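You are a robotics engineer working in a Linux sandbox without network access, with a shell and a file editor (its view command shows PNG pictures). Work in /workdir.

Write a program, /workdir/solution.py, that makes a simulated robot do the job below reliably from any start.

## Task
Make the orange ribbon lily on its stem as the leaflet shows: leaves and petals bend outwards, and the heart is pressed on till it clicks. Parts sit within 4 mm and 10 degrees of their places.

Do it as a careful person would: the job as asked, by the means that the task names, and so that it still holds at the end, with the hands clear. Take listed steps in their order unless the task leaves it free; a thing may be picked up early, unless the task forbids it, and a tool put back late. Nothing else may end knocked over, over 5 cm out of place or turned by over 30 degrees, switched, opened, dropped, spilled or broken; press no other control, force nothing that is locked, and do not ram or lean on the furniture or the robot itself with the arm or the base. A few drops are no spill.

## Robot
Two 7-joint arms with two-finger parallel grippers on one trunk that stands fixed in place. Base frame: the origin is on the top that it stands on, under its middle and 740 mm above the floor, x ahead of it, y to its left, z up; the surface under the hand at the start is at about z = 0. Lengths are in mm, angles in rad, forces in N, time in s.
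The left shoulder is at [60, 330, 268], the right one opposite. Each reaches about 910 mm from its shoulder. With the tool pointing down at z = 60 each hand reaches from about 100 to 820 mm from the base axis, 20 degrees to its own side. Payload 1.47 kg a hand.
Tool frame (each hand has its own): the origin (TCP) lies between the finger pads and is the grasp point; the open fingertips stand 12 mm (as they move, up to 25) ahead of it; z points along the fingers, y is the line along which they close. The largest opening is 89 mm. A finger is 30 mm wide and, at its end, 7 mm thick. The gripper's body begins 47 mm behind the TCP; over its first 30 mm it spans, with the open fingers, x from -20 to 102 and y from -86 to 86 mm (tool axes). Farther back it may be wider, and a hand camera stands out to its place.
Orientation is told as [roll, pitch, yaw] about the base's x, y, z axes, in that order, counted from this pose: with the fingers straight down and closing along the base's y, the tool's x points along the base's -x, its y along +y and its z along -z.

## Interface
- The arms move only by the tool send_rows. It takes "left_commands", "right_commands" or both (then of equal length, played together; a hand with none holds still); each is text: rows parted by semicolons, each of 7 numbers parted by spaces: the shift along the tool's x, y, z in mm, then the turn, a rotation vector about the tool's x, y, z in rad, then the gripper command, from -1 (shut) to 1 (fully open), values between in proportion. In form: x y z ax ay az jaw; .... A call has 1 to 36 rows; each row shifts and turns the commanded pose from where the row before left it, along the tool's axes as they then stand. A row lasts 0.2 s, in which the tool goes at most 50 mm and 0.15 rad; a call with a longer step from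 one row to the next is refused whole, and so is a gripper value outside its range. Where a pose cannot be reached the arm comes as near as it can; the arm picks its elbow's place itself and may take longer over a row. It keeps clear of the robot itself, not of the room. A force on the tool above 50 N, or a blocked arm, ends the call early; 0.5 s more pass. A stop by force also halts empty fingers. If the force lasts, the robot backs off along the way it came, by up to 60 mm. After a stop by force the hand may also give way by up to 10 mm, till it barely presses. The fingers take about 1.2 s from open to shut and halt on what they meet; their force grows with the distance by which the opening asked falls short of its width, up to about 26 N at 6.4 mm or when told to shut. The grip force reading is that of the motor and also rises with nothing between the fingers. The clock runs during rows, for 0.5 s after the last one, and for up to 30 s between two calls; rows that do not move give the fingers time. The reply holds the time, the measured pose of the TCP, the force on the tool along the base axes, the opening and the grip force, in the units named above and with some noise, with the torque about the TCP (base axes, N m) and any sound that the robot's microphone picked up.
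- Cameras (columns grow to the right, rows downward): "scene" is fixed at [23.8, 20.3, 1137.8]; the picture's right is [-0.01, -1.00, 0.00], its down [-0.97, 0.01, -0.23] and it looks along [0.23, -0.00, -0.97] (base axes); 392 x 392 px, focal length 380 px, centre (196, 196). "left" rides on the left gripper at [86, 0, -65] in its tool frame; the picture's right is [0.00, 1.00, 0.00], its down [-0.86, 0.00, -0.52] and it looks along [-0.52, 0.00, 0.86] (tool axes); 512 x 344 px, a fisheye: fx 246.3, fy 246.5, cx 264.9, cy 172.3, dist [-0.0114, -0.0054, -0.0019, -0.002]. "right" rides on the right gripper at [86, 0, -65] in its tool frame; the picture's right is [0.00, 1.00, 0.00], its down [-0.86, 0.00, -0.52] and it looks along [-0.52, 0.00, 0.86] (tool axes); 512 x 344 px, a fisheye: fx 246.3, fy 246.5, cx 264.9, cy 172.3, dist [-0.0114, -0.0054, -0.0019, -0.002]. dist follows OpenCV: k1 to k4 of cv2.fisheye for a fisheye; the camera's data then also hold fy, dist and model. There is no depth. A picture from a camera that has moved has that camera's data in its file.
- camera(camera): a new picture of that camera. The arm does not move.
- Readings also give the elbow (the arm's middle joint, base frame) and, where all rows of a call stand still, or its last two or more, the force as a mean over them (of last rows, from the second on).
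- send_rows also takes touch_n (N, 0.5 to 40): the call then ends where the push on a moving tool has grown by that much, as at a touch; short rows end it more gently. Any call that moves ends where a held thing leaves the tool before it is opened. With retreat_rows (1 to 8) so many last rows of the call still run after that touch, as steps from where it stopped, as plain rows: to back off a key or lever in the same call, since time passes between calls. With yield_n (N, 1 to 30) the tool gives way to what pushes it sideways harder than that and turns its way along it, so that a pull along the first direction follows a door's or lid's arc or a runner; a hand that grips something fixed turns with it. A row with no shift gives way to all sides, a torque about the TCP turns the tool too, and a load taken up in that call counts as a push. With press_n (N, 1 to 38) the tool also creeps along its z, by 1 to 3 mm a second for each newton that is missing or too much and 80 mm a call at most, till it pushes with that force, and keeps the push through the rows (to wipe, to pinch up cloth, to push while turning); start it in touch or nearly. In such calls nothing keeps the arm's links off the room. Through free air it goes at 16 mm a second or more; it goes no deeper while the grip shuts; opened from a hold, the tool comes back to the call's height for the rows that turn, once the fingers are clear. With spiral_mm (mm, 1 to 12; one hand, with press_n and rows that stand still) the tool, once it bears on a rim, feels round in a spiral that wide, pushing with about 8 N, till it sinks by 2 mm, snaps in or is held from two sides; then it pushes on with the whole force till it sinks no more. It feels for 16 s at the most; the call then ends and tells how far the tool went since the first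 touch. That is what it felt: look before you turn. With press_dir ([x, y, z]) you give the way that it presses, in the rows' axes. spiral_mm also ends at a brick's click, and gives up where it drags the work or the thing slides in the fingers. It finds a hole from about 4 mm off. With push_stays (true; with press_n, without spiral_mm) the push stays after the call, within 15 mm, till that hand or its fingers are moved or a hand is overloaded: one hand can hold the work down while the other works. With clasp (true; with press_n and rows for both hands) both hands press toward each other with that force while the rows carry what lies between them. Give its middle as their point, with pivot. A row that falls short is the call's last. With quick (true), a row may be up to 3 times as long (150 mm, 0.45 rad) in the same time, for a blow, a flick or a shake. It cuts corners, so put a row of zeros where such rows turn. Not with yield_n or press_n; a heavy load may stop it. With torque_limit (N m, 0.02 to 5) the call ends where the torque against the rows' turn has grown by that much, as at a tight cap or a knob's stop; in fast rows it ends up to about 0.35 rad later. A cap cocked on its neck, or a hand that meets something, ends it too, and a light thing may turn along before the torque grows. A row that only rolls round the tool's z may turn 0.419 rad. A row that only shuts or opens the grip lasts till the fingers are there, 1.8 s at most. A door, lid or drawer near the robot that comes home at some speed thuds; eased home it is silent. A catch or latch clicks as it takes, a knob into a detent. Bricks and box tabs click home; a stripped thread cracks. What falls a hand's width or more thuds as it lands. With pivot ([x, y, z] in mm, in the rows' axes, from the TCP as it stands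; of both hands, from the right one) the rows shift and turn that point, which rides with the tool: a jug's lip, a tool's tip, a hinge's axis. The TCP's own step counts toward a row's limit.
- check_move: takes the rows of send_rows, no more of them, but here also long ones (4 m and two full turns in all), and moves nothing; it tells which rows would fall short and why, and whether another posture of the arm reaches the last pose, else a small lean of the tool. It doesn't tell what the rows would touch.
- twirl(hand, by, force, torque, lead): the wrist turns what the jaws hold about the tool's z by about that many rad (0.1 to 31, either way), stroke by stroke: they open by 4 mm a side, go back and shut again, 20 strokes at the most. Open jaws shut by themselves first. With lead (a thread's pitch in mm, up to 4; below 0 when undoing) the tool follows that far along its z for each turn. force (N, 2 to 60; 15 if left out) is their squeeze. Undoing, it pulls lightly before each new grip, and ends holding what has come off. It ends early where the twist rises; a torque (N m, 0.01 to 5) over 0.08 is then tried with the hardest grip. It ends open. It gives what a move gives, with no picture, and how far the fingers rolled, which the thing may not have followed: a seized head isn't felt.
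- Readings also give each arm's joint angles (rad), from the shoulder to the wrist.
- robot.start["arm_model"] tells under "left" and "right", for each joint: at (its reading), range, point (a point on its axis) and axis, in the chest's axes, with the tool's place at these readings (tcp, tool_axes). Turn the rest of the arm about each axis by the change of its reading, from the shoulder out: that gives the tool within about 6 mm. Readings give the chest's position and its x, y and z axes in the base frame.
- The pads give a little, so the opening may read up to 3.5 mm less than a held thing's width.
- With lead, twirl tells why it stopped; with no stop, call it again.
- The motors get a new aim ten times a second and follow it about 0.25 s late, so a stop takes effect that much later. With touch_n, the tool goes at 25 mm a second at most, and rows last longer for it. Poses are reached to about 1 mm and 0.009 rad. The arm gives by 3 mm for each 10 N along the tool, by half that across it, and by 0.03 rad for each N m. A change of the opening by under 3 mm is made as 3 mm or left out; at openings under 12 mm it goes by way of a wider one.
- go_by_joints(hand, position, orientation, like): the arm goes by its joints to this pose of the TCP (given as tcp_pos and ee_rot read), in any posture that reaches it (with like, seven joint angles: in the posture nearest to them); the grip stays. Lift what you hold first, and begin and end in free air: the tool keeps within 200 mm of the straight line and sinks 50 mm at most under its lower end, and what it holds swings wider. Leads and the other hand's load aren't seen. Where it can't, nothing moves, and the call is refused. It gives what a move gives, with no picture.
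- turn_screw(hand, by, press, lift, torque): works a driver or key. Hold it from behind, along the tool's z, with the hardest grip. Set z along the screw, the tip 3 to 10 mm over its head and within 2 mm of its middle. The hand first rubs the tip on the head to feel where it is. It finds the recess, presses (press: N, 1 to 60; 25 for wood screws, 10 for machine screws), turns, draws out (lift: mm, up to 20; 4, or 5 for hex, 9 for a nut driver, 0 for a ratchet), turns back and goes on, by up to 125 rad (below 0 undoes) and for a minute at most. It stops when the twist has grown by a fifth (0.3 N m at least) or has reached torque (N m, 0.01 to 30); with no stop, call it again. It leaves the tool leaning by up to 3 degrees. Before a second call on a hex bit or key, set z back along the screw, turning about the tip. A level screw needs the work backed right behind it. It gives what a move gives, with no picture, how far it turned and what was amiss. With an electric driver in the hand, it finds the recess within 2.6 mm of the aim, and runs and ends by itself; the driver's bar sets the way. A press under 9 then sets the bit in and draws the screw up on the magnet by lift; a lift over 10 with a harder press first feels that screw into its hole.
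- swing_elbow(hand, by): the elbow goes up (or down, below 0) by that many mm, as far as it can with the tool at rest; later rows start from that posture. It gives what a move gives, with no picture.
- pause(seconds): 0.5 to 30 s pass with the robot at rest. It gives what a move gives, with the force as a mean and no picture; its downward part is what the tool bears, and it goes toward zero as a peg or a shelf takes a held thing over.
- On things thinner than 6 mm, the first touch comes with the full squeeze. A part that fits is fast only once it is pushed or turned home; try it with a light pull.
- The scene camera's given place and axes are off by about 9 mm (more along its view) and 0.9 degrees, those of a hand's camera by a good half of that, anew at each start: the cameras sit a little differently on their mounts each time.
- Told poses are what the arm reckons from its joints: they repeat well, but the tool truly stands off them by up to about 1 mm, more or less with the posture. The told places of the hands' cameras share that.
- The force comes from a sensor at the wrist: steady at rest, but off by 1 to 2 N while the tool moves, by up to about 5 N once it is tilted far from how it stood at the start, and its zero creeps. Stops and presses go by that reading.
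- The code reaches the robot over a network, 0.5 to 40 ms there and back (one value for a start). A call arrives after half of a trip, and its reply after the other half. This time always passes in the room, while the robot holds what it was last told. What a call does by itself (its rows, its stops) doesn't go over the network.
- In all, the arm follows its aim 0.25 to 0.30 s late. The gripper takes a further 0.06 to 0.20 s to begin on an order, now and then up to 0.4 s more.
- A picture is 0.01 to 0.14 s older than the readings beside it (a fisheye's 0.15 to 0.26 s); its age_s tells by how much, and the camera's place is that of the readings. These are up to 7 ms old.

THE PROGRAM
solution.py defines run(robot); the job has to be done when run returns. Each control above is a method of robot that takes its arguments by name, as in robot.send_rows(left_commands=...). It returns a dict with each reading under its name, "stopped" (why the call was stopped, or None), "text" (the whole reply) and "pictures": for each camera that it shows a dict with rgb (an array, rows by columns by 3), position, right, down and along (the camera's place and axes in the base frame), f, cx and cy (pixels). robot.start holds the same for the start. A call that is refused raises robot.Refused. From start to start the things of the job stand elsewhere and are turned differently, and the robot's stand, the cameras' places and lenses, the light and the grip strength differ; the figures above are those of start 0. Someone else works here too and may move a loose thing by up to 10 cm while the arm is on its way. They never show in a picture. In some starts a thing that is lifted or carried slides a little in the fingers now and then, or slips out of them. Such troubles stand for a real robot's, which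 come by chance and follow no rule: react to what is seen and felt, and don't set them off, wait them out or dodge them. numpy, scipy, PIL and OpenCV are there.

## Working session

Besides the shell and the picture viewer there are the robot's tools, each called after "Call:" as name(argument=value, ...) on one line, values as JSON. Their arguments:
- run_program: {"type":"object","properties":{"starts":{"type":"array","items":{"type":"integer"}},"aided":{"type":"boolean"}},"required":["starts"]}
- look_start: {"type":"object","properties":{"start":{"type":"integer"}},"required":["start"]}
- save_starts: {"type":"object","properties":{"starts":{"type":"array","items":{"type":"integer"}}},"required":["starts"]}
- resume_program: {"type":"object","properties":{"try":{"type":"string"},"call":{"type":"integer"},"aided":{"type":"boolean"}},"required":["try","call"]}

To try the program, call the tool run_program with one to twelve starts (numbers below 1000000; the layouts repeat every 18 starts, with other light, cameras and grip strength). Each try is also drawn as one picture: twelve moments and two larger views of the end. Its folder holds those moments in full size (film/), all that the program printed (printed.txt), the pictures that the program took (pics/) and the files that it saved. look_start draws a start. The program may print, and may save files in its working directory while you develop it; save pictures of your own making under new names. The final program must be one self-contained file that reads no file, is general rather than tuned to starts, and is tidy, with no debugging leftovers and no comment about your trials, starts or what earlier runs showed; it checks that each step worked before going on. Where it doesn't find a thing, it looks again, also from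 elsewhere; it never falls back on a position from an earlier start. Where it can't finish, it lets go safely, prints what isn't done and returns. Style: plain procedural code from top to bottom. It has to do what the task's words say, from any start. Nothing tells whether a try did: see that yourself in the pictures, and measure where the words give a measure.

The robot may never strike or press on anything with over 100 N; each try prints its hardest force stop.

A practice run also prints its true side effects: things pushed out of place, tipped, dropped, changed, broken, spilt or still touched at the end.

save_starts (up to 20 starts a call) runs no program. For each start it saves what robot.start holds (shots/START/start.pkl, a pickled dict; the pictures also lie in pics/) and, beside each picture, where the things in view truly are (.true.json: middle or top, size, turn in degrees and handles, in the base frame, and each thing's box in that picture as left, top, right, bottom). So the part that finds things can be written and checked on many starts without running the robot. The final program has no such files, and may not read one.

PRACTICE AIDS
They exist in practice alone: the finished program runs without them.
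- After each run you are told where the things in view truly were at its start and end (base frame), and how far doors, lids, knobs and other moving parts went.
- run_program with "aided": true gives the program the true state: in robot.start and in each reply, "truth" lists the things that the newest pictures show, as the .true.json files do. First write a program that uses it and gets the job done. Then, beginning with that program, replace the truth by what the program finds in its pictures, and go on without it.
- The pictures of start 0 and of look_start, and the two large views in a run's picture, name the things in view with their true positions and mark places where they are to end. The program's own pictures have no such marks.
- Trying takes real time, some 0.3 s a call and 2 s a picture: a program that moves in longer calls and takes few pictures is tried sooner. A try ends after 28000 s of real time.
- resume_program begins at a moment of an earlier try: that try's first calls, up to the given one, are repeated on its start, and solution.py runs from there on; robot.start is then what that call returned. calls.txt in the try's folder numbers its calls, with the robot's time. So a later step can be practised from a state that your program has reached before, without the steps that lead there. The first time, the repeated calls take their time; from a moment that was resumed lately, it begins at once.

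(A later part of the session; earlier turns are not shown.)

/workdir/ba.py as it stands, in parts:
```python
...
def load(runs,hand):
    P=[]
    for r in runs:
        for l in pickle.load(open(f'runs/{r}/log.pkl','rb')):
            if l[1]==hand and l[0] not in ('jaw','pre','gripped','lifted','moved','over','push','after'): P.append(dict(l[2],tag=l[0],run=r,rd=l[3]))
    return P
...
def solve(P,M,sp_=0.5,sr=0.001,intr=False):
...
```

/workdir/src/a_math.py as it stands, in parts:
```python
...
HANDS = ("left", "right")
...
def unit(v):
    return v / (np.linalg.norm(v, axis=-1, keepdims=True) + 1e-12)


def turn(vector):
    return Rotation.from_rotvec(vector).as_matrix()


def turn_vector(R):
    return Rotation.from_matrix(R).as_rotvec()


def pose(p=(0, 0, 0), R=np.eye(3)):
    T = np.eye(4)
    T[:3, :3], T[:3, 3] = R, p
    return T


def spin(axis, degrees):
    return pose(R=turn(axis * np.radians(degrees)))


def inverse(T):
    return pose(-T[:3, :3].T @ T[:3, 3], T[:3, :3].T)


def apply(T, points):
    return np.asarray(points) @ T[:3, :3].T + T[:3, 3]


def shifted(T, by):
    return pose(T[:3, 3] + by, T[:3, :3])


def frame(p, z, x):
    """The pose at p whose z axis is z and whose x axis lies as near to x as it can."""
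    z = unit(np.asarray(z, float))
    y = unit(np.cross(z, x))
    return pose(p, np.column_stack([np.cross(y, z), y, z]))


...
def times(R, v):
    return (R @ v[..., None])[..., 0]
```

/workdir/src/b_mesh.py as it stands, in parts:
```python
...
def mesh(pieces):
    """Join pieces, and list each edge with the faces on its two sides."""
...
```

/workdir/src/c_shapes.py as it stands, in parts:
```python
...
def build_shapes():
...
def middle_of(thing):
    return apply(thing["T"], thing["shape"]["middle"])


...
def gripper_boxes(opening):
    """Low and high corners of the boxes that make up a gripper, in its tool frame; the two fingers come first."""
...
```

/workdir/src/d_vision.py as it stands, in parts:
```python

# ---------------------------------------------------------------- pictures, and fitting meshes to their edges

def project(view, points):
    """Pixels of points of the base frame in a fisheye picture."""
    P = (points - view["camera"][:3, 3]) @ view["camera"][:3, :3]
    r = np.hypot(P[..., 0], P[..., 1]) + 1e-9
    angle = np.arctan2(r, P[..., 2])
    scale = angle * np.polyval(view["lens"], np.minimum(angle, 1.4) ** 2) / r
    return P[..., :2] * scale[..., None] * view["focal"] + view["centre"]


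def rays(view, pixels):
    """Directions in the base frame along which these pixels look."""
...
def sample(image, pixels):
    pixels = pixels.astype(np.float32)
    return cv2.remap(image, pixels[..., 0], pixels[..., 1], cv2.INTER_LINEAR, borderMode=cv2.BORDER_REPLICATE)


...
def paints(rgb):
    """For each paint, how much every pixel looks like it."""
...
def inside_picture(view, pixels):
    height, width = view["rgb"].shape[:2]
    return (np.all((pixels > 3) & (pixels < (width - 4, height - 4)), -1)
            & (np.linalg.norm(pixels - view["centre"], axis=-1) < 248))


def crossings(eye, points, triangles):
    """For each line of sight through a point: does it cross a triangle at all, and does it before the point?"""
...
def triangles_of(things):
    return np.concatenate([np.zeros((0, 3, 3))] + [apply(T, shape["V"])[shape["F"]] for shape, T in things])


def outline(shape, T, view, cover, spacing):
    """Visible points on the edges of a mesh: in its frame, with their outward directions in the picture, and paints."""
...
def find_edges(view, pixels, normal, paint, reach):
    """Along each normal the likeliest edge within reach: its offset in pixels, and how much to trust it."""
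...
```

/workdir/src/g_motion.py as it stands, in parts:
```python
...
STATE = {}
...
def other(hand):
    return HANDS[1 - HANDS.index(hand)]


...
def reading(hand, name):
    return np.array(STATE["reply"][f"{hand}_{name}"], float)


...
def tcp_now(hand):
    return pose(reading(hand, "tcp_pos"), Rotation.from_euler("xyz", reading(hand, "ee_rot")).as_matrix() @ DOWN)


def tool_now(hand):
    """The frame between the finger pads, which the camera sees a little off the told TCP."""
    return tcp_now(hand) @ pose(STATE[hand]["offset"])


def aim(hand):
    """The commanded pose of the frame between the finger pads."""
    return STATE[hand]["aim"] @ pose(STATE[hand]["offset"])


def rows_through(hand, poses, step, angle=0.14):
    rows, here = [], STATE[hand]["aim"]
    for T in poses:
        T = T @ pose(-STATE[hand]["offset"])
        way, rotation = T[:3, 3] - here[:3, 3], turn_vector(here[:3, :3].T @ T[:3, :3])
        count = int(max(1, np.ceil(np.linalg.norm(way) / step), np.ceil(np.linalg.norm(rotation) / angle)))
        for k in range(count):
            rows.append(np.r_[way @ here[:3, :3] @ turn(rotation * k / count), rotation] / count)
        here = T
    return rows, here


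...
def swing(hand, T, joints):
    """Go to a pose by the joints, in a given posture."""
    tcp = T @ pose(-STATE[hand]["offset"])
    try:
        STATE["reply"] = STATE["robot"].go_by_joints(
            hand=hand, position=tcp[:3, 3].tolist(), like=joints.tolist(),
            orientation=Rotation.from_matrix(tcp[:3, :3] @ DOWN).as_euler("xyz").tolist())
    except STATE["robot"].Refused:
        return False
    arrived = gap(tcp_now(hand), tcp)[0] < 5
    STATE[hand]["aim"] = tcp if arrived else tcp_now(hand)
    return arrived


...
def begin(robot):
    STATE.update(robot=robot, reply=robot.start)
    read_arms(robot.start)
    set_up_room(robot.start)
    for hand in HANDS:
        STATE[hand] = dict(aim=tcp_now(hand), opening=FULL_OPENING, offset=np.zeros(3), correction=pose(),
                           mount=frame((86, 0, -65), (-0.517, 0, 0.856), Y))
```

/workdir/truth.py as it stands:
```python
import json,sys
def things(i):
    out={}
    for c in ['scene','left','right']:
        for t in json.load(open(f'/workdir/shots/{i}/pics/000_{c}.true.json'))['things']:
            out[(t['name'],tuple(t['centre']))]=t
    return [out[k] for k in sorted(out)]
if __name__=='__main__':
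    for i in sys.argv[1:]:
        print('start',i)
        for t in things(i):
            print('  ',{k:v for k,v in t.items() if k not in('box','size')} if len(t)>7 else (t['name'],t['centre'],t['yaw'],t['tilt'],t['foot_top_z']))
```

```bash
cd /workdir; cat >> src/d_vision.py <<'E'


def fit(things, views, reaches, gives, standing=(), spacing=2.0):
    """Move the things till their edges lie on those in the pictures.

    Each give tells how far a thing may turn about and shift along the base axes (degrees, mm). Every camera may be off
    by its view's slack. Returns for each thing and view the number of edge points that were found and looked for."""
    count = 6 * len(things)
    stiffness = 1 / np.concatenate([*(np.r_[np.radians(give[:3]), give[3:]] for give in gives),
                                    np.repeat([view["slack"] for view in views], 3)]) ** 2
    total = np.zeros(len(stiffness))
    views = [dict(view) for view in views]
    fixed = triangles_of([(thing["shape"], thing["T"]) for thing in standing])
    seen = np.zeros((len(things), len(views), 2))
    for reach in reaches:
        H, slope = np.diag(stiffness), -stiffness * total
        for i, thing in enumerate(things):
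            rest = triangles_of([(rest["shape"], rest["T"]) for rest in things if rest is not thing])
            for j, view in enumerate(views):
                cover = np.concatenate([fixed, rest, view["cover"]])
                points, normal, paint = outline(thing["shape"], thing["T"], view, cover, max(spacing, reach / 2))
                if not len(points):
                    seen[i, j] = 0
                    continue
                world = apply(thing["T"], points)
                pixels = project(view, world)
                gradient = np.sum((project(view, world + 0.01 * np.eye(3)[:, None]) - pixels) * normal, 2).T / 0.01
                offset, trust = find_edges(view, pixels - EDGE_BIAS * normal * (paint > 0)[:, None], normal, paint, reach)
                spread = max(0.4, reach / 3)
                weight = trust / (1 + (offset / spread) ** 2) ** 2 / spread ** 2
                J = np.hstack([np.cross(world - middle_of(thing), gradient), gradient, -gradient])
                rows = np.r_[6 * i:6 * i + 6, count + 3 * j:count + 3 * j + 3]
                H[np.ix_(rows, rows)] += J.T @ (J * weight[:, None])
                slope[rows] += J.T @ (weight * offset)
                seen[i, j] = np.sum((np.abs(offset) < 0.8) & (trust > 0.1)), len(points)
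        step = np.linalg.solve(H, slope)
        total += step
        for thing, change in zip(things, step[:count].reshape(-1, 6)):
            middle = middle_of(thing)
            thing["T"] = pose(middle + change[3:], turn(change[:3])) @ pose(-middle) @ thing["T"]
        for view, change in zip(views, step[count:].reshape(-1, 3)):
            view["camera"] = shifted(view["camera"], change)
    return seen


def support(seen):
    """The share of a thing's edge points that were found in the pictures."""
    found, sought = seen.reshape(-1, 2).sum(0)
    return found / (sought + 5)


def silhouette(view, triangles, grow=0):
    """The pixels that these triangles cover."""
    image = np.zeros(view["rgb"].shape[:2], np.uint8)
    ahead = unit(triangles - view["camera"][:3, 3]) @ view["camera"][:3, 2] > 0.15
    for corners in np.round(8 * project(view, triangles[ahead.all(1)])).astype(np.int32):
        cv2.fillConvexPoly(image, corners, 1, shift=3)
    return cv2.dilate(image, cv2.getStructuringElement(cv2.MORPH_ELLIPSE, (2 * grow + 1,) * 2)) > 0
E
sed -i 's/^def project(view, points):/EDGE_BIAS = 0.2\n\n\ndef project(view, points):/' src/d_vision.py
cat > src/h_sight.py <<'E'


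# ---------------------------------------------------------------- taking pictures, and calibrating the cameras

def told_camera(picture):
    return frame(picture["position"], picture["along"], picture["right"])


def gripper_triangles(tool, opening, grow=0.5):
    pieces = [box(low - grow, high + grow) for low, high in gripper_boxes(opening)]
    return np.concatenate([apply(tool, V)[F] for V, F, _ in pieces])


def settle(view):
    """Work out where the camera and its gripper were, by the calibration as it stands."""
    state = STATE[view["hand"]]
    view["camera"] = shifted(view["told"] @ state["error"], state["shift"])
    view["tool"] = view["camera"] @ inverse(mount(view["hand"]))
    view["cover"] = gripper_triangles(view["tool"], view["opening"])[:12 * 9]


def look(hand):
    picture = STATE["robot"].camera(camera=hand)["pictures"][hand]
    rgb = picture["rgb"].astype(np.float32)
    view = dict(hand=hand, rgb=rgb, paint=paints(rgb), told=told_camera(picture), slack=0.25,
                opening=reading(hand, "opening"), lens=np.r_[picture["dist"][::-1], 1],
                focal=np.array([picture["f"], picture["fy"]]), centre=np.array([picture["cx"], picture["cy"]]))
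    settle(view)
    return view


def features(view):
    bright = (cv2.GaussianBlur(view["rgb"].max(2), (0, 0), 1.5) > 62).astype(np.uint8)
    square = np.ones((13, 13), np.uint8)
    mask = cv2.erode(cv2.morphologyEx(bright, cv2.MORPH_CLOSE, square), square)
    sift = cv2.SIFT_create(contrastThreshold=0.01, enable_precise_upscale=True)
    spots, codes = sift.detectAndCompute(cv2.cvtColor(view["rgb"].astype(np.uint8), cv2.COLOR_RGB2GRAY), mask)
    keep = [k for k, spot in enumerate(spots) if spot.size < 7]
    ways = rays(view, [spots[k].pt for k in keep])
    return ways, np.sqrt(codes[keep] / codes[keep].sum(1, keepdims=True))


def matched_rays(views):
    """Pairs of views, and pairs of rays of theirs that look at the same spot."""
    found = [features(view) for view in views]
    pairs, ways = [], []
    for i, (a, codes_a) in enumerate(found):
        for j, (b, codes_b) in enumerate(found[:i]):
            alike = codes_a @ codes_b.T
            alike[np.abs(unit(np.cross(views[j]["camera"][:3, 3] - views[i]["camera"][:3, 3], a)) @ b.T) > 0.07] = 0
            second, best = np.sqrt(2 - 2 * np.clip(np.sort(alike, 1)[:, -2:].T, 0, 1))
            partner = alike.argmax(1)
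            good = (best < 0.62 * second) & (best < 0.33) & (alike.argmax(0)[partner] == np.arange(len(a)))
            pairs += [(i, j)] * good.sum()
            ways.append(np.stack([a[good], b[partner[good]]], 1))
    return np.array(pairs), np.concatenate(ways)


def ray_misses(eyes, ways):
    """By how many pixels each pair of rays misses each other."""
    planes = np.cross((eyes[:, 1] - eyes[:, 0])[:, None], ways)
    return 246 * np.sum(planes[:, 0] * ways[:, 1], 1) / np.linalg.norm(planes, axis=(1, 2))


def meeting_points(eyes, ways):
    """Where pairs of rays meet; those that cross too flatly are left out."""
    base, normal = eyes[:, 1] - eyes[:, 0], np.cross(ways[:, 0], ways[:, 1])
    sine = np.sum(normal ** 2, 1)
    along = np.sum(np.cross(base, ways[:, 1]) * normal, 1) / (sine + 1e-9)
    return (eyes[:, 0] + along[:, None] * ways[:, 0])[(sine > 0.04) & (along > 60) & (along < 900)]


def calibrate(views):
    """Find how each camera sits on its hand and how each arm stands to the top; return the spots seen in the room."""
    pairs, ways = matched_rays(views)
    cameras = np.array([view["camera"] for view in views])
    gives = np.r_[np.tile([0.03] * 3 + [15] * 3 + [2] * 3, 2), np.tile([0.001] * 3 + [0.5] * 3, len(views))]
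    effect = np.zeros((len(views), 6, len(gives)))
    for k, view in enumerate(views):
        first = 9 * HANDS.index(view["hand"])
        effect[k, :, first:first + 6] = np.kron(np.eye(2), cameras[k, :3, :3])
        effect[k, 3:, first + 6:first + 9] = np.eye(3)
        effect[k, :, 18 + 6 * k:24 + 6 * k] = np.eye(6)

    def moved(changes):
        turned = times(turn(changes[..., :3].reshape(-1, 3)), ways.reshape(-1, 3))
        return cameras[pairs, :3, 3] + changes[..., 3:], turned.reshape(ways.shape)

    values = np.zeros(len(gives))
    for spread in (5, 3, 2, 1, 0.5, 0.4, 0.3, 0.3):
        changes = (effect @ values)[pairs]
        miss = ray_misses(*moved(changes))
        slopes = np.array([ray_misses(*moved(changes + nudge)) - miss for nudge in 1e-5 * np.eye(12).reshape(12, 2, 6)])
        J = np.einsum("kn,nkp->np", slopes / 1e-5, effect[pairs].reshape(len(pairs), 12, -1))
        weight = 0.5 / (1 + (miss / spread) ** 2) ** 2 / spread ** 2
        values -= np.linalg.solve(J.T @ (J * weight[:, None]) + np.diag(gives ** -2.0),
                                  J.T @ (weight * miss) + values / gives ** 2)
    eyes, turned = moved((effect @ values)[pairs])
    good = np.abs(ray_misses(eyes, turned)) < 0.6
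    spots = meeting_points(eyes[good], turned[good])
    level = 0.0
    for band in (6, 3, 1.5, 1.5):
        level = np.median(spots[np.abs(spots[:, 2] - level) < band, 2])
    for hand, found in zip(HANDS, values[:18].reshape(2, 9)):
        STATE[hand]["error"] = STATE[hand]["error"] @ pose(found[3:6], turn(found[:3]))
        STATE[hand]["shift"] = STATE[hand]["shift"] + found[6:] - level * Z
    for view, change in zip(views, values[18:].reshape(-1, 6)):
        view["told"] = pose(view["told"][:3, 3] + change[3:], turn(change[:3]) @ view["told"][:3, :3])
        settle(view)
    return spots - level * Z


def find_fingers(hand, views):
    """Measure where the fingers truly are on the hand; they look the same in all its pictures."""
    opening = views[0]["opening"]
    shape = mesh([box(low, high, BLACK) for low, high in gripper_boxes(opening)[:2]])
    knuckles = gripper_triangles(pose(), opening, 1.5)[24:12 * 9]
    fingers = dict(shape=shape, T=pose())
    own = [dict(view, camera=mount(hand), cover=knuckles, slack=0.01) for view in views]
    fit([fingers], own, (6, 4, 3, 2, 2), [(0.01, 0.01, 0.01, 3, 3, 3)])
    STATE[hand]["offset"] = STATE[hand]["offset"] + fingers["T"][:3, 3]
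    for view in views:
        settle(view)
E
python - <<'E'
s=open('/workdir/src/g_motion.py').read()
s=s.replace('''def tool_now(hand):
    """The frame between the finger pads, which the camera sees a little off the told TCP."""
    return tcp_now(hand) @ pose(STATE[hand]["offset"])


def aim(hand):
    """The commanded pose of the frame between the finger pads."""
    return STATE[hand]["aim"] @ pose(STATE[hand]["offset"])
''','''def tool_of(hand, tcp):
    """The frame between the finger pads, which lies a little off the told TCP."""
    return shifted(tcp @ pose(STATE[hand]["offset"]), STATE[hand]["shift"])


def tcp_of(hand, tool):
    return shifted(tool @ pose(-STATE[hand]["offset"]), -STATE[hand]["shift"])


def tool_now(hand):
    return tool_of(hand, tcp_now(hand))


def aim(hand):
    return tool_of(hand, STATE[hand]["aim"])


def mount(hand):
    """The camera in the frame between the finger pads."""
    return pose(-STATE[hand]["offset"]) @ STATE[hand]["told mount"] @ STATE[hand]["error"]
''')
s=s.replace('T = T @ pose(-STATE[hand]["offset"])','T = tcp_of(hand, T)').replace('tcp = T @ pose(-STATE[hand]["offset"])','tcp = tcp_of(hand, T)')
s=s.replace('''offset=np.zeros(3), correction=pose(),
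                           mount=frame((86, 0, -65), (-0.517, 0, 0.856), Y))''','''offset=np.zeros(3), shift=np.zeros(3), error=pose())
        STATE[hand]["told mount"] = inverse(tcp_now(hand)) @ told_camera(robot.start["pictures"][hand])''')
open('/workdir/src/g_motion.py','w').write(s)
E
cat > dev.py <<'E'
import glob,pickle,time,os,sys
for f in sorted(glob.glob('/workdir/src/*.py')): exec(compile(open(f).read(),f,'exec'))
np.set_printoptions(precision=2,suppress=True,linewidth=170)
from truth import things as truth
class Fake:
    def camera(s,camera): return {'pictures':{camera:s.pic}}
def logdir(i): return f'/workdir/runs/{"007" if i==0 else "008" if i<10 else "009"}_start{i}'
def survey_views(i):
    r=Fake(); r.start=pickle.load(open(f'/workdir/shots/{i}/start.pkl','rb')); begin(r); build_shapes(); V=[]
    for tag,h,p,rd in pickle.load(open(logdir(i)+'/log.pkl','rb'))[0]:
        if tag=='survey': r.pic=p; STATE['reply']=rd; V.append(look(h))
    return V
def calibrated(i):
    V=survey_views(i); f=f'/workdir/cache/cal{i}.pkl'
    if not os.path.exists(f):
        spots=calibrate(V)
        for h in HANDS: find_fingers(h,[v for v in V if v['hand']==h])
        pickle.dump((spots,[v['told'] for v in V],{h:STATE[h] for h in HANDS}),open(f,'wb'))
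    spots,told,st=pickle.load(open(f,'rb')); STATE.update(st)
    for v,t in zip(V,told): v['told']=t; settle(v)
    return V,spots
def draw(view,things,size=70,scale=4,centre=None,standing=(),gamma=1,text=None):
    c=project(view,middle_of(things[0])) if centre is None else np.array(centre) if len(centre)==2 else project(view,np.array(centre))
    M=np.array([[1/scale,0,c[0]-size],[0,1/scale,c[1]-size]])
    im=cv2.warpAffine(255*(view['rgb']/255)**gamma,M,(int(2*size*scale),)*2,flags=cv2.INTER_CUBIC|cv2.WARP_INVERSE_MAP).clip(0,255).astype(np.uint8)[:,:,::-1].copy()
    for t in things:
        cover=np.concatenate([view['cover'],triangles_of([(s['shape'],s['T']) for s in list(things)+list(standing) if s is not t])])
        pts,n,pa=outline(t['shape'],t['T'],view,cover,2); uv=(project(view,apply(t['T'],pts))-c+size)*scale
        for u,k in zip(uv,pa): cv2.circle(im,tuple(np.round(u*8).astype(int)),5,(255,255,0) if k else (0,255,255),-1,cv2.LINE_AA,3)
    if text: cv2.putText(im,text,(2,12),0,.4,(255,255,255),1)
    return im
def sheet(ims,out,cols):
    ims=list(ims)
    while len(ims)%cols: ims.append(ims[0]*0)
    cv2.imwrite(out,np.vstack([np.hstack(ims[i:i+cols]) for i in range(0,len(ims),cols)]))
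E
mkdir -p cache; cat > t.py <<'E'
from dev import *
for i in range(18):
    t=time.time(); V,spots=calibrated(i)
    print(i,round(time.time()-t,1),len(spots),np.sum(abs(spots[:,2])<1.5),*[f"{turn_vector(STATE[h]['error'][:3,:3])*1000} {STATE[h]['error'][:3,3]} sh{STATE[h]['shift']} f{STATE[h]['offset']}\n      " for h in HANDS],end='\r')
E
python t.py | tr '\r' '\n' | grep -v '^ *$'
```

```text
0 3.7 1872 214 [5.61 0.21 4.66] [-1.39 -2.31  1.56] sh[-0.51  0.54 -0.01] f[ 0.92  0.43 -0.91]
       [ 7.43 -3.63 -0.07] [ 0.47 -4.97 -6.5 ] sh[ 0.51 -0.54 -1.47] f[ 0.52  0.65 -2.24]
1 3.6 1974 158 [-8.74  5.22  1.25] [-2.12  3.83  3.34] sh[0.81 0.25 1.37] f[ 0.27  0.38 -1.28]
       [-5.94  1.16  0.99] [ 3.39  3.84 -2.19] sh[-0.81 -0.25 -1.1 ] f[ 0.09  0.26 -2.4 ]
2 5.1 2053 148 [-1.62  4.15  2.68] [-3.77  3.26 -2.8 ] sh[ 0.47 -0.59  0.98] f[ 0.34  0.58 -0.7 ]
       [ -4.73  -1.59 -13.38] [ 4.7  -2.99  2.59] sh[-0.47  0.59 -2.2 ] f[-0.54  0.54 -2.81]
3 4.0 1338 98 [ 6.4  -4.93 -4.4 ] [ 0.65 -4.24 -4.46] sh[-0.05 -0.04 -0.1 ] f[ 0.87  0.8  -1.09]
       [-0.1  5.1  4.6] [1.78 5.1  6.43] sh[ 0.05  0.04 -2.54] f[ 1.08  0.04 -2.94]
4 3.7 1343 120 [ 3.78 -5.43 -6.43] [  2.61   0.08 -12.42] sh[-0.43 -0.01  2.4 ] f[ 0.84  0.48 -0.48]
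       [-3.8   8.89  1.4 ] [2.79 4.36 3.06] sh[ 0.43  0.01 -0.98] f[-0.26  0.68 -1.8 ]
5 4.5 1879 137 [-6.42  7.09  3.35] [-2.86  4.39  8.33] sh[ 0.53  0.27 -0.91] f[ 0.21  0.95 -1.12]
       [ 4.65  4.94 -4.81] [-4.8  -4.5  18.44] sh[-0.53 -0.27 -2.83] f[ 0.69  0.95 -2.2 ]
6 4.1 1671 135 [-5.58 -3.95  0.33] [2.53 4.9  0.6 ] sh[-0.34 -0.49 -1.58] f[-0.12  0.54 -0.73]
       [-3.54 -4.19 -6.36] [ 2.41 -0.02 -3.69] sh[ 0.34  0.49 -2.98] f[ 0.65  0.18 -2.  ]
7 4.1 1832 249 [2.53 5.74 4.29] [-0.92  0.05 -3.8 ] sh[-0.02  0.11  0.12] f[ 1.12  0.41 -0.77]
       [1.12 1.91 1.08] [1.91 5.37 9.38] sh[ 0.02 -0.11 -1.16] f[-0.22  0.54 -2.52]
8 4.9 1386 179 [ 9.51 -1.18 -0.93] [1.07 1.4  1.89] sh[-0.13  0.01 -1.92] f[ 0.57  0.31 -0.81]
       [-6.18 -5.99  3.11] [0.26 0.82 0.65] sh[ 0.13 -0.01 -3.91] f[ 0.47  0.01 -3.01]
9 4.8 1893 148 [ 3.66 -0.6  -1.98] [ 7.25 -3.75 -4.45] sh[-0.12 -0.32 -0.82] f[ 0.52  0.75 -0.55]
       [-0.82 -1.39  3.3 ] [-9.33  0.98  5.71] sh[ 0.12  0.32 -2.76] f[ 0.75  0.8  -1.9 ]
10 4.3 2172 186 [ 4.09 -3.35  6.32] [  0.19  -0.67 -10.62] sh[ 0.01  0.31 -0.06] f[ 0.58  0.64 -0.91]
       [ 5.32  6.07 -2.97] [ 5.28 -2.89  4.14] sh[-0.01 -0.31 -1.39] f[ 0.46  0.73 -1.73]
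11 4.9 2308 236 [-9.03 -1.04 -0.85] [-1.78 -4.18  0.29] sh[ 0.55 -0.    0.74] f[ 1.11  0.35 -1.42]
       [-3.91 -5.17 -3.35] [0.67 2.33 0.44] sh[-0.55  0.   -0.62] f[ 0.24  0.67 -2.42]
12 5.3 2083 204 [ 5.05 -2.03 -2.3 ] [0.87 1.83 0.5 ] sh[-0.28  0.14 -0.25] f[ 0.36  0.8  -1.05]
       [ 2.06  3.39 -4.48] [ 3.45 -0.4  -4.34] sh[ 0.28 -0.14 -2.21] f[-0.33  0.82 -2.68]
13 4.7 1606 149 [ 4.51 11.36  1.31] [1.01 5.62 7.55] sh[ 0.3   0.65 -1.09] f[-0.26  0.69 -1.  ]
       [ 0.44 -5.36  5.37] [-0.94 -8.1  -0.23] sh[-0.3  -0.65 -2.87] f[ 0.47  0.63 -0.07]
14 4.5 2121 223 [-0.61  2.37 -0.72] [ 3.98  6.12 14.62] sh[-0.48 -0.   -0.19] f[-0.13  0.6  -0.43]
       [ 6.33 14.35  2.78] [ 6.87 -0.6   3.25] sh[ 0.48  0.   -1.91] f[-0.06  0.67 -2.9 ]
15 4.4 1940 182 [-2.49 -0.48  5.09] [ 2.49  2.94 -5.7 ] sh[ 0.76 -0.11  0.16] f[-0.27  0.36 -0.12]
       [-4.32  9.58 -5.4 ] [ 1.25  3.01 13.07] sh[-0.76  0.11 -1.53] f[-0.55  0.36 -2.43]
16 4.6 1901 141 [-5.66  5.44 10.59] [1.44 1.08 3.76] sh[-0.45  0.54 -0.7 ] f[ 0.83  0.56 -0.78]
       [-7.31 -8.21  6.49] [ 2.22  2.85 -1.89] sh[ 0.45 -0.54 -2.15] f[ 0.68  0.77 -2.83]
17 4.7 2012 159 [ 3.76  2.42 -1.69] [-1.08 -5.1   8.59] sh[ 0.15 -0.46  0.3 ] f[ 0.73  0.38 -0.77]
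       [-1.82 -2.11  1.48] [ 1.48  1.59 -6.5 ] sh[-0.15  0.46 -1.53] f[ 0.77  0.17 -2.5 ]
```

```bash
cd /workdir; cat > t.py <<'E'
from dev import *
ims=[]
for i in (13,15,2):
    V,spots=calibrated(i)
    for h in HANDS:
        W=[v for v in V if v['hand']==h]; v=dict(W[5],cover=np.zeros((0,3,3))); v['rgb']=np.median([w['rgb'] for w in W],0)
        f=dict(shape=mesh([box(l,hh,BLACK) for l,hh in gripper_boxes(88.9)[:2]]),T=v['tool'])
        for sg in(-1,1): ims.append(draw(v,[f],40,4,apply(v['tool'],(0,48*sg,-3)),gamma=.6))
sheet(ims,'v/a.png',4)
E
python t.py
```

```text
(no output)
```

View /workdir/v/a.png

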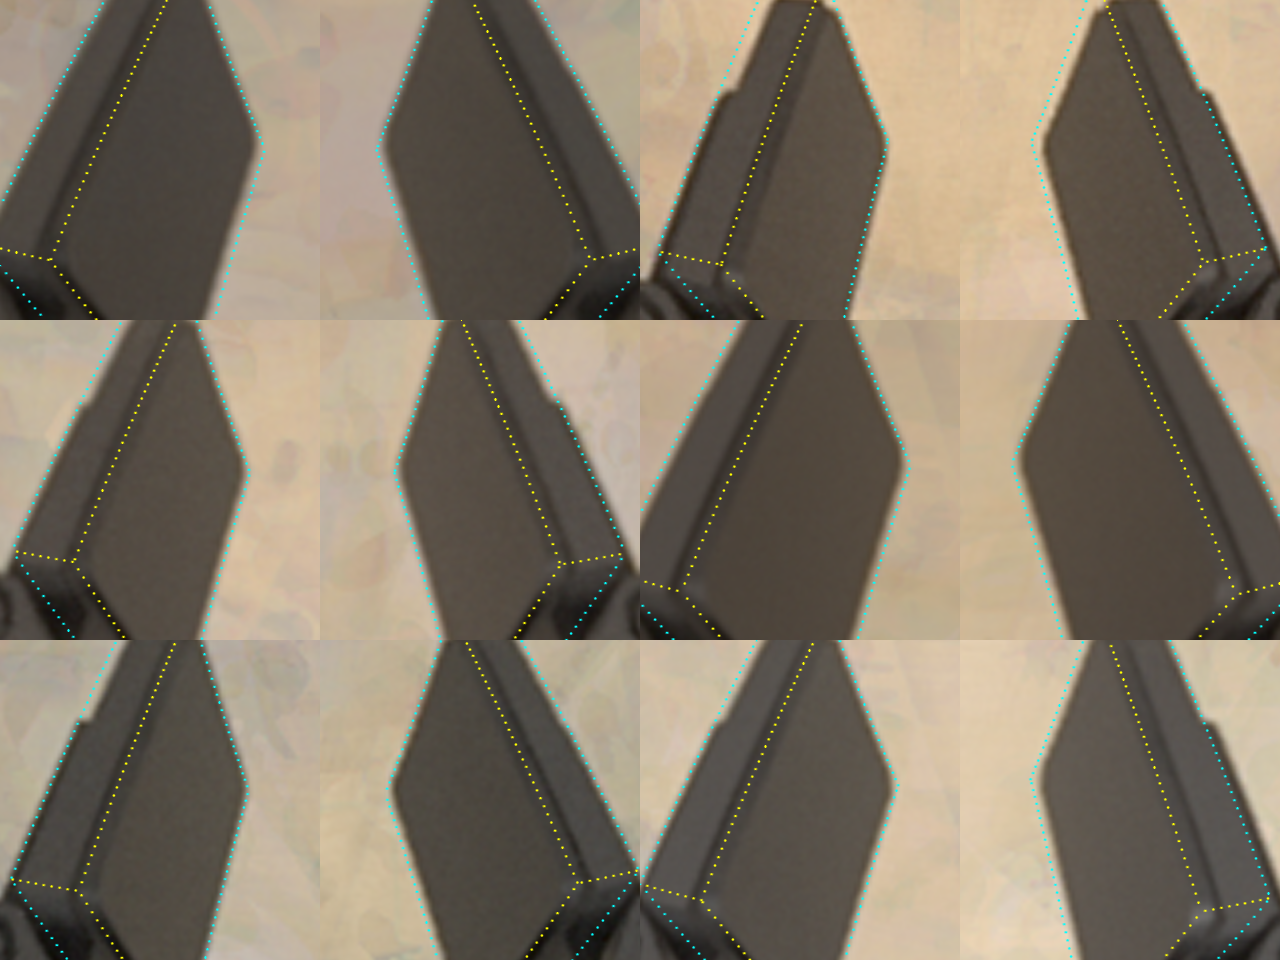

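```bash
cd /workdir; python - <<'E'
s=open('/workdir/src/h_sight.py').read()
s=s.replace('''    shape = mesh([box(low, high, BLACK) for low, high in gripper_boxes(opening)[:2]])
    knuckles = gripper_triangles(pose(), opening, 1.5)[24:12 * 9]
''','''    shape = mesh([box(np.maximum(low, (-15, -99, -99)), high, BLACK) for low, high in gripper_boxes(opening)[:4]])
    shape["crease"][:] = False
    knuckles = gripper_triangles(pose(), opening, 1.5)[12 * 4:12 * 9]
''').replace("(6, 4, 3, 2, 2), [(0.01, 0.01, 0.01, 3, 3, 3)]","(8, 6, 6, 4, 4, 3, 2, 2), [(0.01, 0.01, 0.01, 3, 3, 3)]")
open('/workdir/src/h_sight.py','w').write(s)
E
rm cache/*; cat > t.py <<'E'
from dev import *
for i in range(18):
    V,spots=calibrated(i); T=truth(i); pot=[t for t in T if 'pot' in t['name']][0]['centre']
    def col(P):
        C=[]
        for v in V:
            uv=project(v,np.array(P,float)); ok=inside_picture(v,uv)&~crossings(v['camera'][:3,3],np.array(P,float),v['cover'])[0]
            C.append(sample(v['rgb'],uv[None])[0][ok])
        return np.median(np.vstack(C),0).round()
    st=[t['centre'] for t in T if t['name'].startswith('upr') and t['centre'][2]>25]; ring=[t['centre'] for t in T if t['name'].startswith('large')][0]
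    print(i,*[STATE[h]['offset'] for h in HANDS],'wood',col([(150,y,0) for y in range(-200,200,20)]),'rack',col([np.r_[st[0][:2],14]+[50,k,0] for k in(-25,25)]),'soil',col([(pot[0]+a,pot[1]+b,41) for a in(-30,30) for b in(-30,30)]),'rim',col([(pot[0]+59*np.cos(a),pot[1]+59*np.sin(a),44) for a in range(20)]),'ring',col([np.add(ring,(a,b,4)) for a in(-8,8) for b in(-8,8)]),'red',col(st),'fing',np.median([sample(v['rgb'],project(v,apply(v['tool'],[[[0,44.5,0]]]))) for v in V],0)[0,0].round())
E
python t.py
```

```text
0 [ 0.66  0.53 -0.89] [ 1.38  0.68 -2.22] wood [180. 162. 124.] rack [121. 129. 133.] soil [79. 89. 54.] rim [168. 108.  77.] ring [56. 97. 56.] red [121. 114. 115.] fing [36. 33. 29.]
1 [ 0.28  0.44 -1.24] [ 0.31  0.33 -2.39] wood [215. 179. 135.] rack [150. 146. 142.] soil [ 96. 103.  66.] rim [185. 117.  82.] ring [ 71. 116.  69.] red [142. 110. 105.] fing [43. 36. 29.]
2 [-0.19  0.89 -0.33] [-0.27  0.88 -3.3 ] wood [208. 179. 135.] rack [149. 153. 153.] soil [ 94. 105.  63.] rim [172. 115.  80.] ring [53. 95. 53.] red [145. 125. 124.] fing [42. 37. 32.]
3 [ 0.78  0.95 -0.99] [ 1.04  0.01 -2.94] wood [189. 168. 132.] rack [135. 144. 151.] soil [82. 97. 63.] rim [161. 111.  82.] ring [43. 76. 45.] red [127. 108. 115.] fing [37. 34. 30.]
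4 [0.78 0.69 0.14] [-0.28  1.26 -2.5 ] wood [204. 174. 126.] rack [146. 149. 148.] soil [ 90. 100.  59.] rim [174. 115.  77.] ring [47. 83. 44.] red [137. 130. 123.] fing [42. 37. 30.]
5 [ 0.16  1.07 -1.51] [ 0.27  1.37 -2.93] wood [213. 181. 135.] rack [148. 149. 150.] soil [ 94. 104.  65.] rim [181. 121.  84.] ring [50. 90. 49.] red [136. 108. 109.] fing [36. 31. 26.]
6 [ 0.24  0.69 -0.73] [ 1.24  0.42 -2.14] wood [211. 176. 128.] rack [162. 158. 154.] soil [ 98. 106.  64.] rim [194. 126.  86.] ring [55. 93. 49.] red [146. 116. 109.] fing [45. 38. 29.]
7 [ 0.99  0.5  -0.77] [-0.2   0.54 -2.52] wood [215. 184. 136.] rack [154. 156. 154.] soil [ 94. 106.  64.] rim [185. 121.  85.] ring [ 67. 118.  65.] red [146. 120. 117.] fing [44. 37. 30.]
8 [ 1.05  0.56 -0.82] [ 1.36  0.06 -2.99] wood [217. 183. 140.] rack [149. 150. 153.] soil [ 92. 100.  63.] rim [168. 113.  81.] ring [ 70. 116.  71.] red [151. 122. 123.] fing [44. 40. 34.]
9 [ 0.76  0.92 -0.05] [ 0.77  0.81 -1.89] wood [197. 170. 128.] rack [139. 143. 145.] soil [81. 92. 58.] rim [165. 111.  78.] ring [48. 85. 46.] red [132. 129. 127.] fing [39. 34. 28.]
10 [ 1.11  0.87 -0.7 ] [ 0.59  0.89 -1.89] wood [196. 166. 123.] rack [139. 139. 139.] soil [87. 98. 60.] rim [174. 111.  78.] ring [53. 88. 50.] red [131. 113. 112.] fing [43. 38. 30.]
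11 [ 0.9   0.56 -1.37] [ 0.75  1.01 -2.81] wood [212. 187. 146.] rack [148. 157. 162.] soil [ 90. 105.  67.] rim [178. 120.  87.] ring [51. 90. 51.] red [139. 133. 136.] fing [40. 38. 31.]
12 [ 0.78  1.05 -1.06] [ 0.18  1.23 -3.31] wood [192. 169. 128.] rack [144. 151. 154.] soil [84. 96. 63.] rim [158. 109.  78.] ring [ 64. 106.  64.] red [132. 121. 124.] fing [45. 41. 37.]
13 [-0.22  0.7  -0.98] [ 0.52  1.39 -1.31] wood [213. 174. 126.] rack [148. 140. 136.] soil [ 98. 102.  60.] rim [182. 117.  77.] ring [ 69. 107.  61.] red [135.  79.  68.] fing [43. 35. 27.]
14 [-0.09  0.63 -0.46] [-0.01  0.71 -2.89] wood [207. 172. 128.] rack [144. 141. 141.] soil [89. 99. 60.] rim [174. 113.  79.] ring [ 68. 110.  64.] red [134. 115. 114.] fing [47. 41. 32.]
15 [-0.17  0.43 -0.11] [-0.78  0.49 -2.48] wood [210. 171. 123.] rack [143. 136. 131.] soil [89. 94. 55.] rim [168. 106.  71.] ring [ 72. 111.  65.] red [136. 102.  98.] fing [43. 34. 28.]
16 [ 1.36  0.76 -0.78] [ 1.17  1.13 -3.25] wood [197. 161. 114.] rack [136. 134. 128.] soil [90. 95. 54.] rim [167. 106.  70.] ring [48. 78. 42.] red [132. 116. 111.] fing [42. 37. 29.]
17 [ 0.9   0.75 -1.22] [ 0.49  0.11 -2.48] wood [198. 169. 124.] rack [148. 150. 149.] soil [86. 97. 60.] rim [170. 112.  78.] ring [41. 76. 39.] red [134. 117. 115.] fing [40. 35. 28.]
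```

```bash
cd /workdir; cat > t.py <<'E'
from dev import *
ims=[]
for i in (0,4,11,13):
    V,spots=calibrated(i)
    gx,gy=np.meshgrid(np.arange(900,-200,-3.),np.arange(1000,-1000,-3.),indexing='ij'); P=np.dstack([gx,gy,0*gx]); S=[]
    for v in V:
        uv=project(v,P); ok=inside_picture(v,uv)&(sample(silhouette(v,v['cover'],4).astype(np.uint8),uv)==0)
        c=sample(v['rgb'],uv); c[~ok]=np.nan; S.append(c)
    import warnings; warnings.simplefilter('ignore')
    im=np.nan_to_num(np.nanmedian(S,0)).astype(np.uint8)[:,:,::-1].copy()
    for s in spots[spots[:,2]>20]: cv2.circle(im,(int((1000-s[1])/3),int((900-s[0])/3)),1,(255,int(min(255,s[2])),0),-1)
    for k in range(-200,900,100): cv2.putText(im,str(k),(0,(900-k)//3+4),0,.35,(0,255,255))
    for k in range(-800,1000,200): cv2.putText(im,str(k),((1000-k)//3-10,10),0,.35,(0,255,255))
    ims.append(im)
sheet(ims,'v/a.png',2)
E
python t.py
```

```text
(no output)
```

View /workdir/v/a.png

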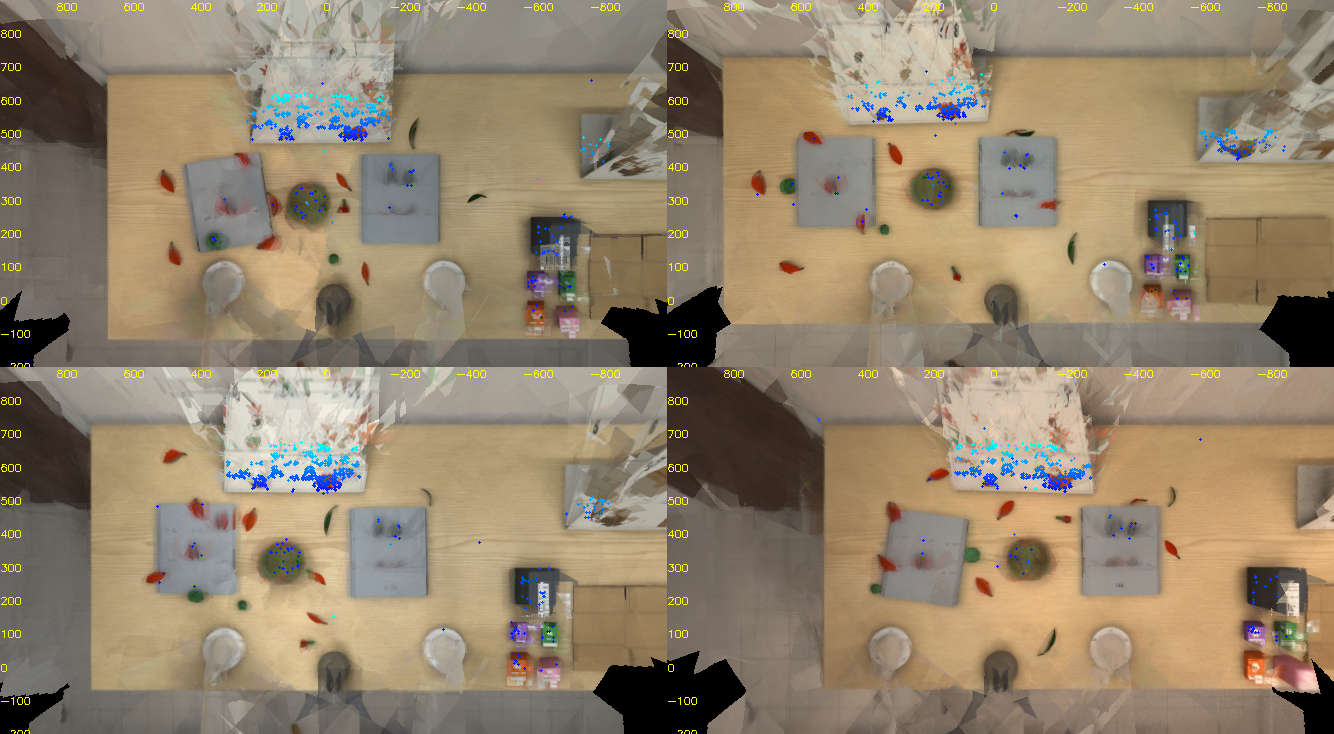

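```bash
cd /workdir; cat > t.py <<'E'
from dev import *
import warnings; warnings.simplefilter('ignore')
def ortho(V,P):
    S=[]
    for v in V:
        if 'blind' not in v: v['blind']=silhouette(v,v['cover'],4).astype(np.uint8)
        uv=project(v,P); ok=inside_picture(v,uv)&(sample(v['blind'],uv)==0)&(np.linalg.norm(P-v['camera'][:3,3],axis=-1)<480)
        c=sample(v['rgb'],uv); c[~ok]=np.nan; S.append(c)
    return np.nan_to_num(np.nanmedian(S,0))
ims=[]
for i in (0,4,8,13,16):
    V,spots=calibrated(i)
    gx,gy=np.meshgrid(np.arange(0,600,1.),np.arange(-550,700,1.),indexing='ij'); P=np.dstack([gx,gy,0*gx+14]); im=ortho(V,P)
    m=((abs(im[...,0]-im[...,2])<25)&(im[...,1]>90)&(im[...,1]<180)).astype(np.uint8)
    m=cv2.morphologyEx(m,cv2.MORPH_OPEN,np.ones((9,9)))
    for c in cv2.findContours(m,0,2)[0]:
        if cv2.contourArea(c)<40000: continue
        (cy,cx),(a,b),ang=cv2.minAreaRect(c); cy-=550
        ang=-((ang+45)%90-45); T=pose((cx,cy,14))@spin(Z,ang)
        u,w=np.meshgrid(np.arange(-150,150,.5),np.arange(-130,130,.5),indexing='ij'); Q=ortho(V,apply(T,np.dstack([u,w,0*u])))
        g=Q.mean(2); d=(g<.72*np.median(g))&(abs(Q[...,0]-Q[...,1])<15)&(abs(Q[...,2]-Q[...,1])<12)&(abs(u)<125)&(abs(w)<100); lab,n=ndimage.label(d)
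        print(i,round(cx),round(cy),round(ang,1),sorted([round(a),round(b)]),[(round(u[lab==k].mean(),1),round(w[lab==k].mean(),1),int((lab==k).sum()/4)) for k in range(1,n+1) if (lab==k).sum()>12].__repr__().replace('np.float64',''))
        print('      ',[(t['name'][:3],apply(inverse(T),t['centre'])[:2].round(),round(t['yaw']-ang)) for t in truth(i) if t['centre'][2]>24 and t['tilt']<6 and abs(apply(inverse(T),t['centre'])[1])<110].__repr__().replace('array',''))
        if i in(0,13): ims.append(Q[::-1,::-1,::-1].astype(np.uint8)[::2,::2].copy())
sheet(ims,'v/a.png',4)
E
python t.py
```

```text
0 305 -200 -0.0 [233, 261] [((-101.4), (-0.5), 101), ((-46.2), (29.0), 5), ((-37.7), (-36.8), 131), ((-41.1), (26.2), 34), ((-44.3), (-87.1), 27), ((-43.9), (-26.0), 8), ((-44.7), (86.6), 13), ((40.2), (-86.8), 30), ((63.5), (-2.9), 2513), ((39.9), (86.7), 20)]
       [('lon', ([72., 28.]), 0), ('sho', ([ 62., -30.]), 0), ('upr', ([-32., -30.]), 0), ('upr', ([-32.,  28.]), 0)]
0 295 314 9.0 [233, 261] [((-122.6), (-83.6), 12), ((-121.5), (81.4), 42), ((-89.0), (72.5), 278), ((-103.9), (38.9), 12), ((-101.2), (82.5), 4), ((-34.4), (-75.7), 22), ((-34.4), (74.8), 23), ((8.4), (8.6), 42), ((50.3), (-75.6), 28), ((50.3), (-0.5), 22), ((50.3), (74.9), 23)]
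       [('wid', ([-7., -1.]), 0)]
4 356 -50 -0.0 [232, 261] [((-102.4), (0.4), 83), ((-46.0), (-28.7), 19), ((-38.8), (22.2), 46), ((-46.6), (31.3), 5), ((-45.8), (88.5), 22), ((-45.2), (-86.2), 21), ((-37.7), (-33.6), 137), ((-38.9), (32.8), 4), ((-33.4), (31.4), 3), ((68.3), (28.1), 1211), ((39.1), (88.4), 22), ((39.7), (-86.2), 22), ((60.0), (-27.1), 773), ((67.9), (-6.8), 7)]
       [('lon', ([70., 29.]), 0), ('sho', ([ 60., -29.]), 0), ('upr', ([-34., -29.]), 0), ('upr', ([-34.,  29.]), 0)]
4 354 492 -0.0 [230, 258] [((-34.1), (-75.8), 26), ((-34.4), (74.5), 24), ((-30.5), (8.3), 7), ((-14.0), (12.4), 72), ((9.1), (3.6), 37), ((50.6), (74.5), 29), ((50.8), (-75.4), 25), ((50.7), (-0.4), 27)]
       [('wid', ([-7., -2.]), 0)]
8 339 326 -1.6 [232, 259] [((-34.9), (74.5), 23), ((-34.9), (-75.3), 22), ((5.6), (12.7), 31), ((49.4), (-75.8), 18), ((49.5), (-0.5), 20), ((49.2), (75.2), 29)]
       [('wid', ([-8.,  0.]), 0)]
8 337 -184 -1.0 [234, 258] [((-101.5), (1.2), 104), ((-46.4), (34.1), 4), ((-46.0), (-24.4), 3), ((-46.0), (25.7), 4), ((-44.8), (-85.9), 19), ((-45.0), (88.2), 4), ((-39.8), (-33.4), 29), ((-39.1), (25.4), 24), ((-39.5), (31.3), 11), ((-36.1), (-28.4), 9), ((62.9), (-28.0), 712), ((65.2), (24.4), 1055), ((39.3), (-85.0), 21), ((39.2), (87.7), 9), ((75.0), (-10.4), 7)]
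       [('lon', ([72., 31.]), 0), ('sho', ([ 61., -27.]), 0), ('upr', ([-34., -27.]), 0), ('upr', ([-33.,  31.]), 0)]
13 351 -358 0.7 [226, 255] [((-102.0), (0.3), 99), ((-45.5), (-86.5), 14), ((-45.4), (87.4), 17), ((-40.8), (15.1), 3), ((62.5), (-24.7), 884), ((66.1), (25.0), 1220), ((38.5), (-87.0), 19), ((39.1), (87.7), 13), ((89.5), (39.2), 35)]
       [('lon', ([70., 29.]), 0), ('sho', ([ 60., -29.]), 0), ('upr', ([-35., -29.]), 0), ('upr', ([-34.,  29.]), 0)]
13 327 207 -8.2 [257, 275] [((-35.0), (95.9), 16), ((-34.5), (-55.0), 11), ((-1.9), (29.9), 10), ((4.2), (37.8), 5), ((10.5), (-95.3), 5), ((45.4), (-95.1), 5), ((49.4), (96.0), 17), ((50.1), (-54.5), 17), ((49.8), (19.9), 19)]
       [('wid', ([-8., 20.]), 0)]
16 305 -201 -0.0 [230, 256] [((-101.8), (1.0), 91), ((-47.2), (31.1), 9), ((-45.3), (-85.9), 21), ((-44.8), (88.2), 15), ((-37.8), (27.3), 108), ((-38.1), (-33.4), 56), ((63.3), (-28.1), 1168), ((66.0), (20.0), 1456), ((39.6), (-86.0), 21), ((39.7), (88.0), 15)]
       [('lon', ([72., 30.]), 0), ('sho', ([ 62., -28.]), 0), ('upr', ([-32., -28.]), 0), ('upr', ([-32.,  30.]), 0)]
16 305 341 -0.0 [232, 259] [((-35.2), (-74.9), 23), ((-34.9), (75.4), 24), ((4.2), (13.4), 62), ((49.6), (-75.6), 19), ((49.7), (-0.2), 19), ((49.5), (75.3), 22), ((64.3), (50.1), 3), ((65.7), (46.1), 7), ((79.1), (64.5), 64), ((72.5), (34.7), 30), ((88.3), (35.6), 42)]
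       [('wid', ([-8., -1.]), 0)]
```

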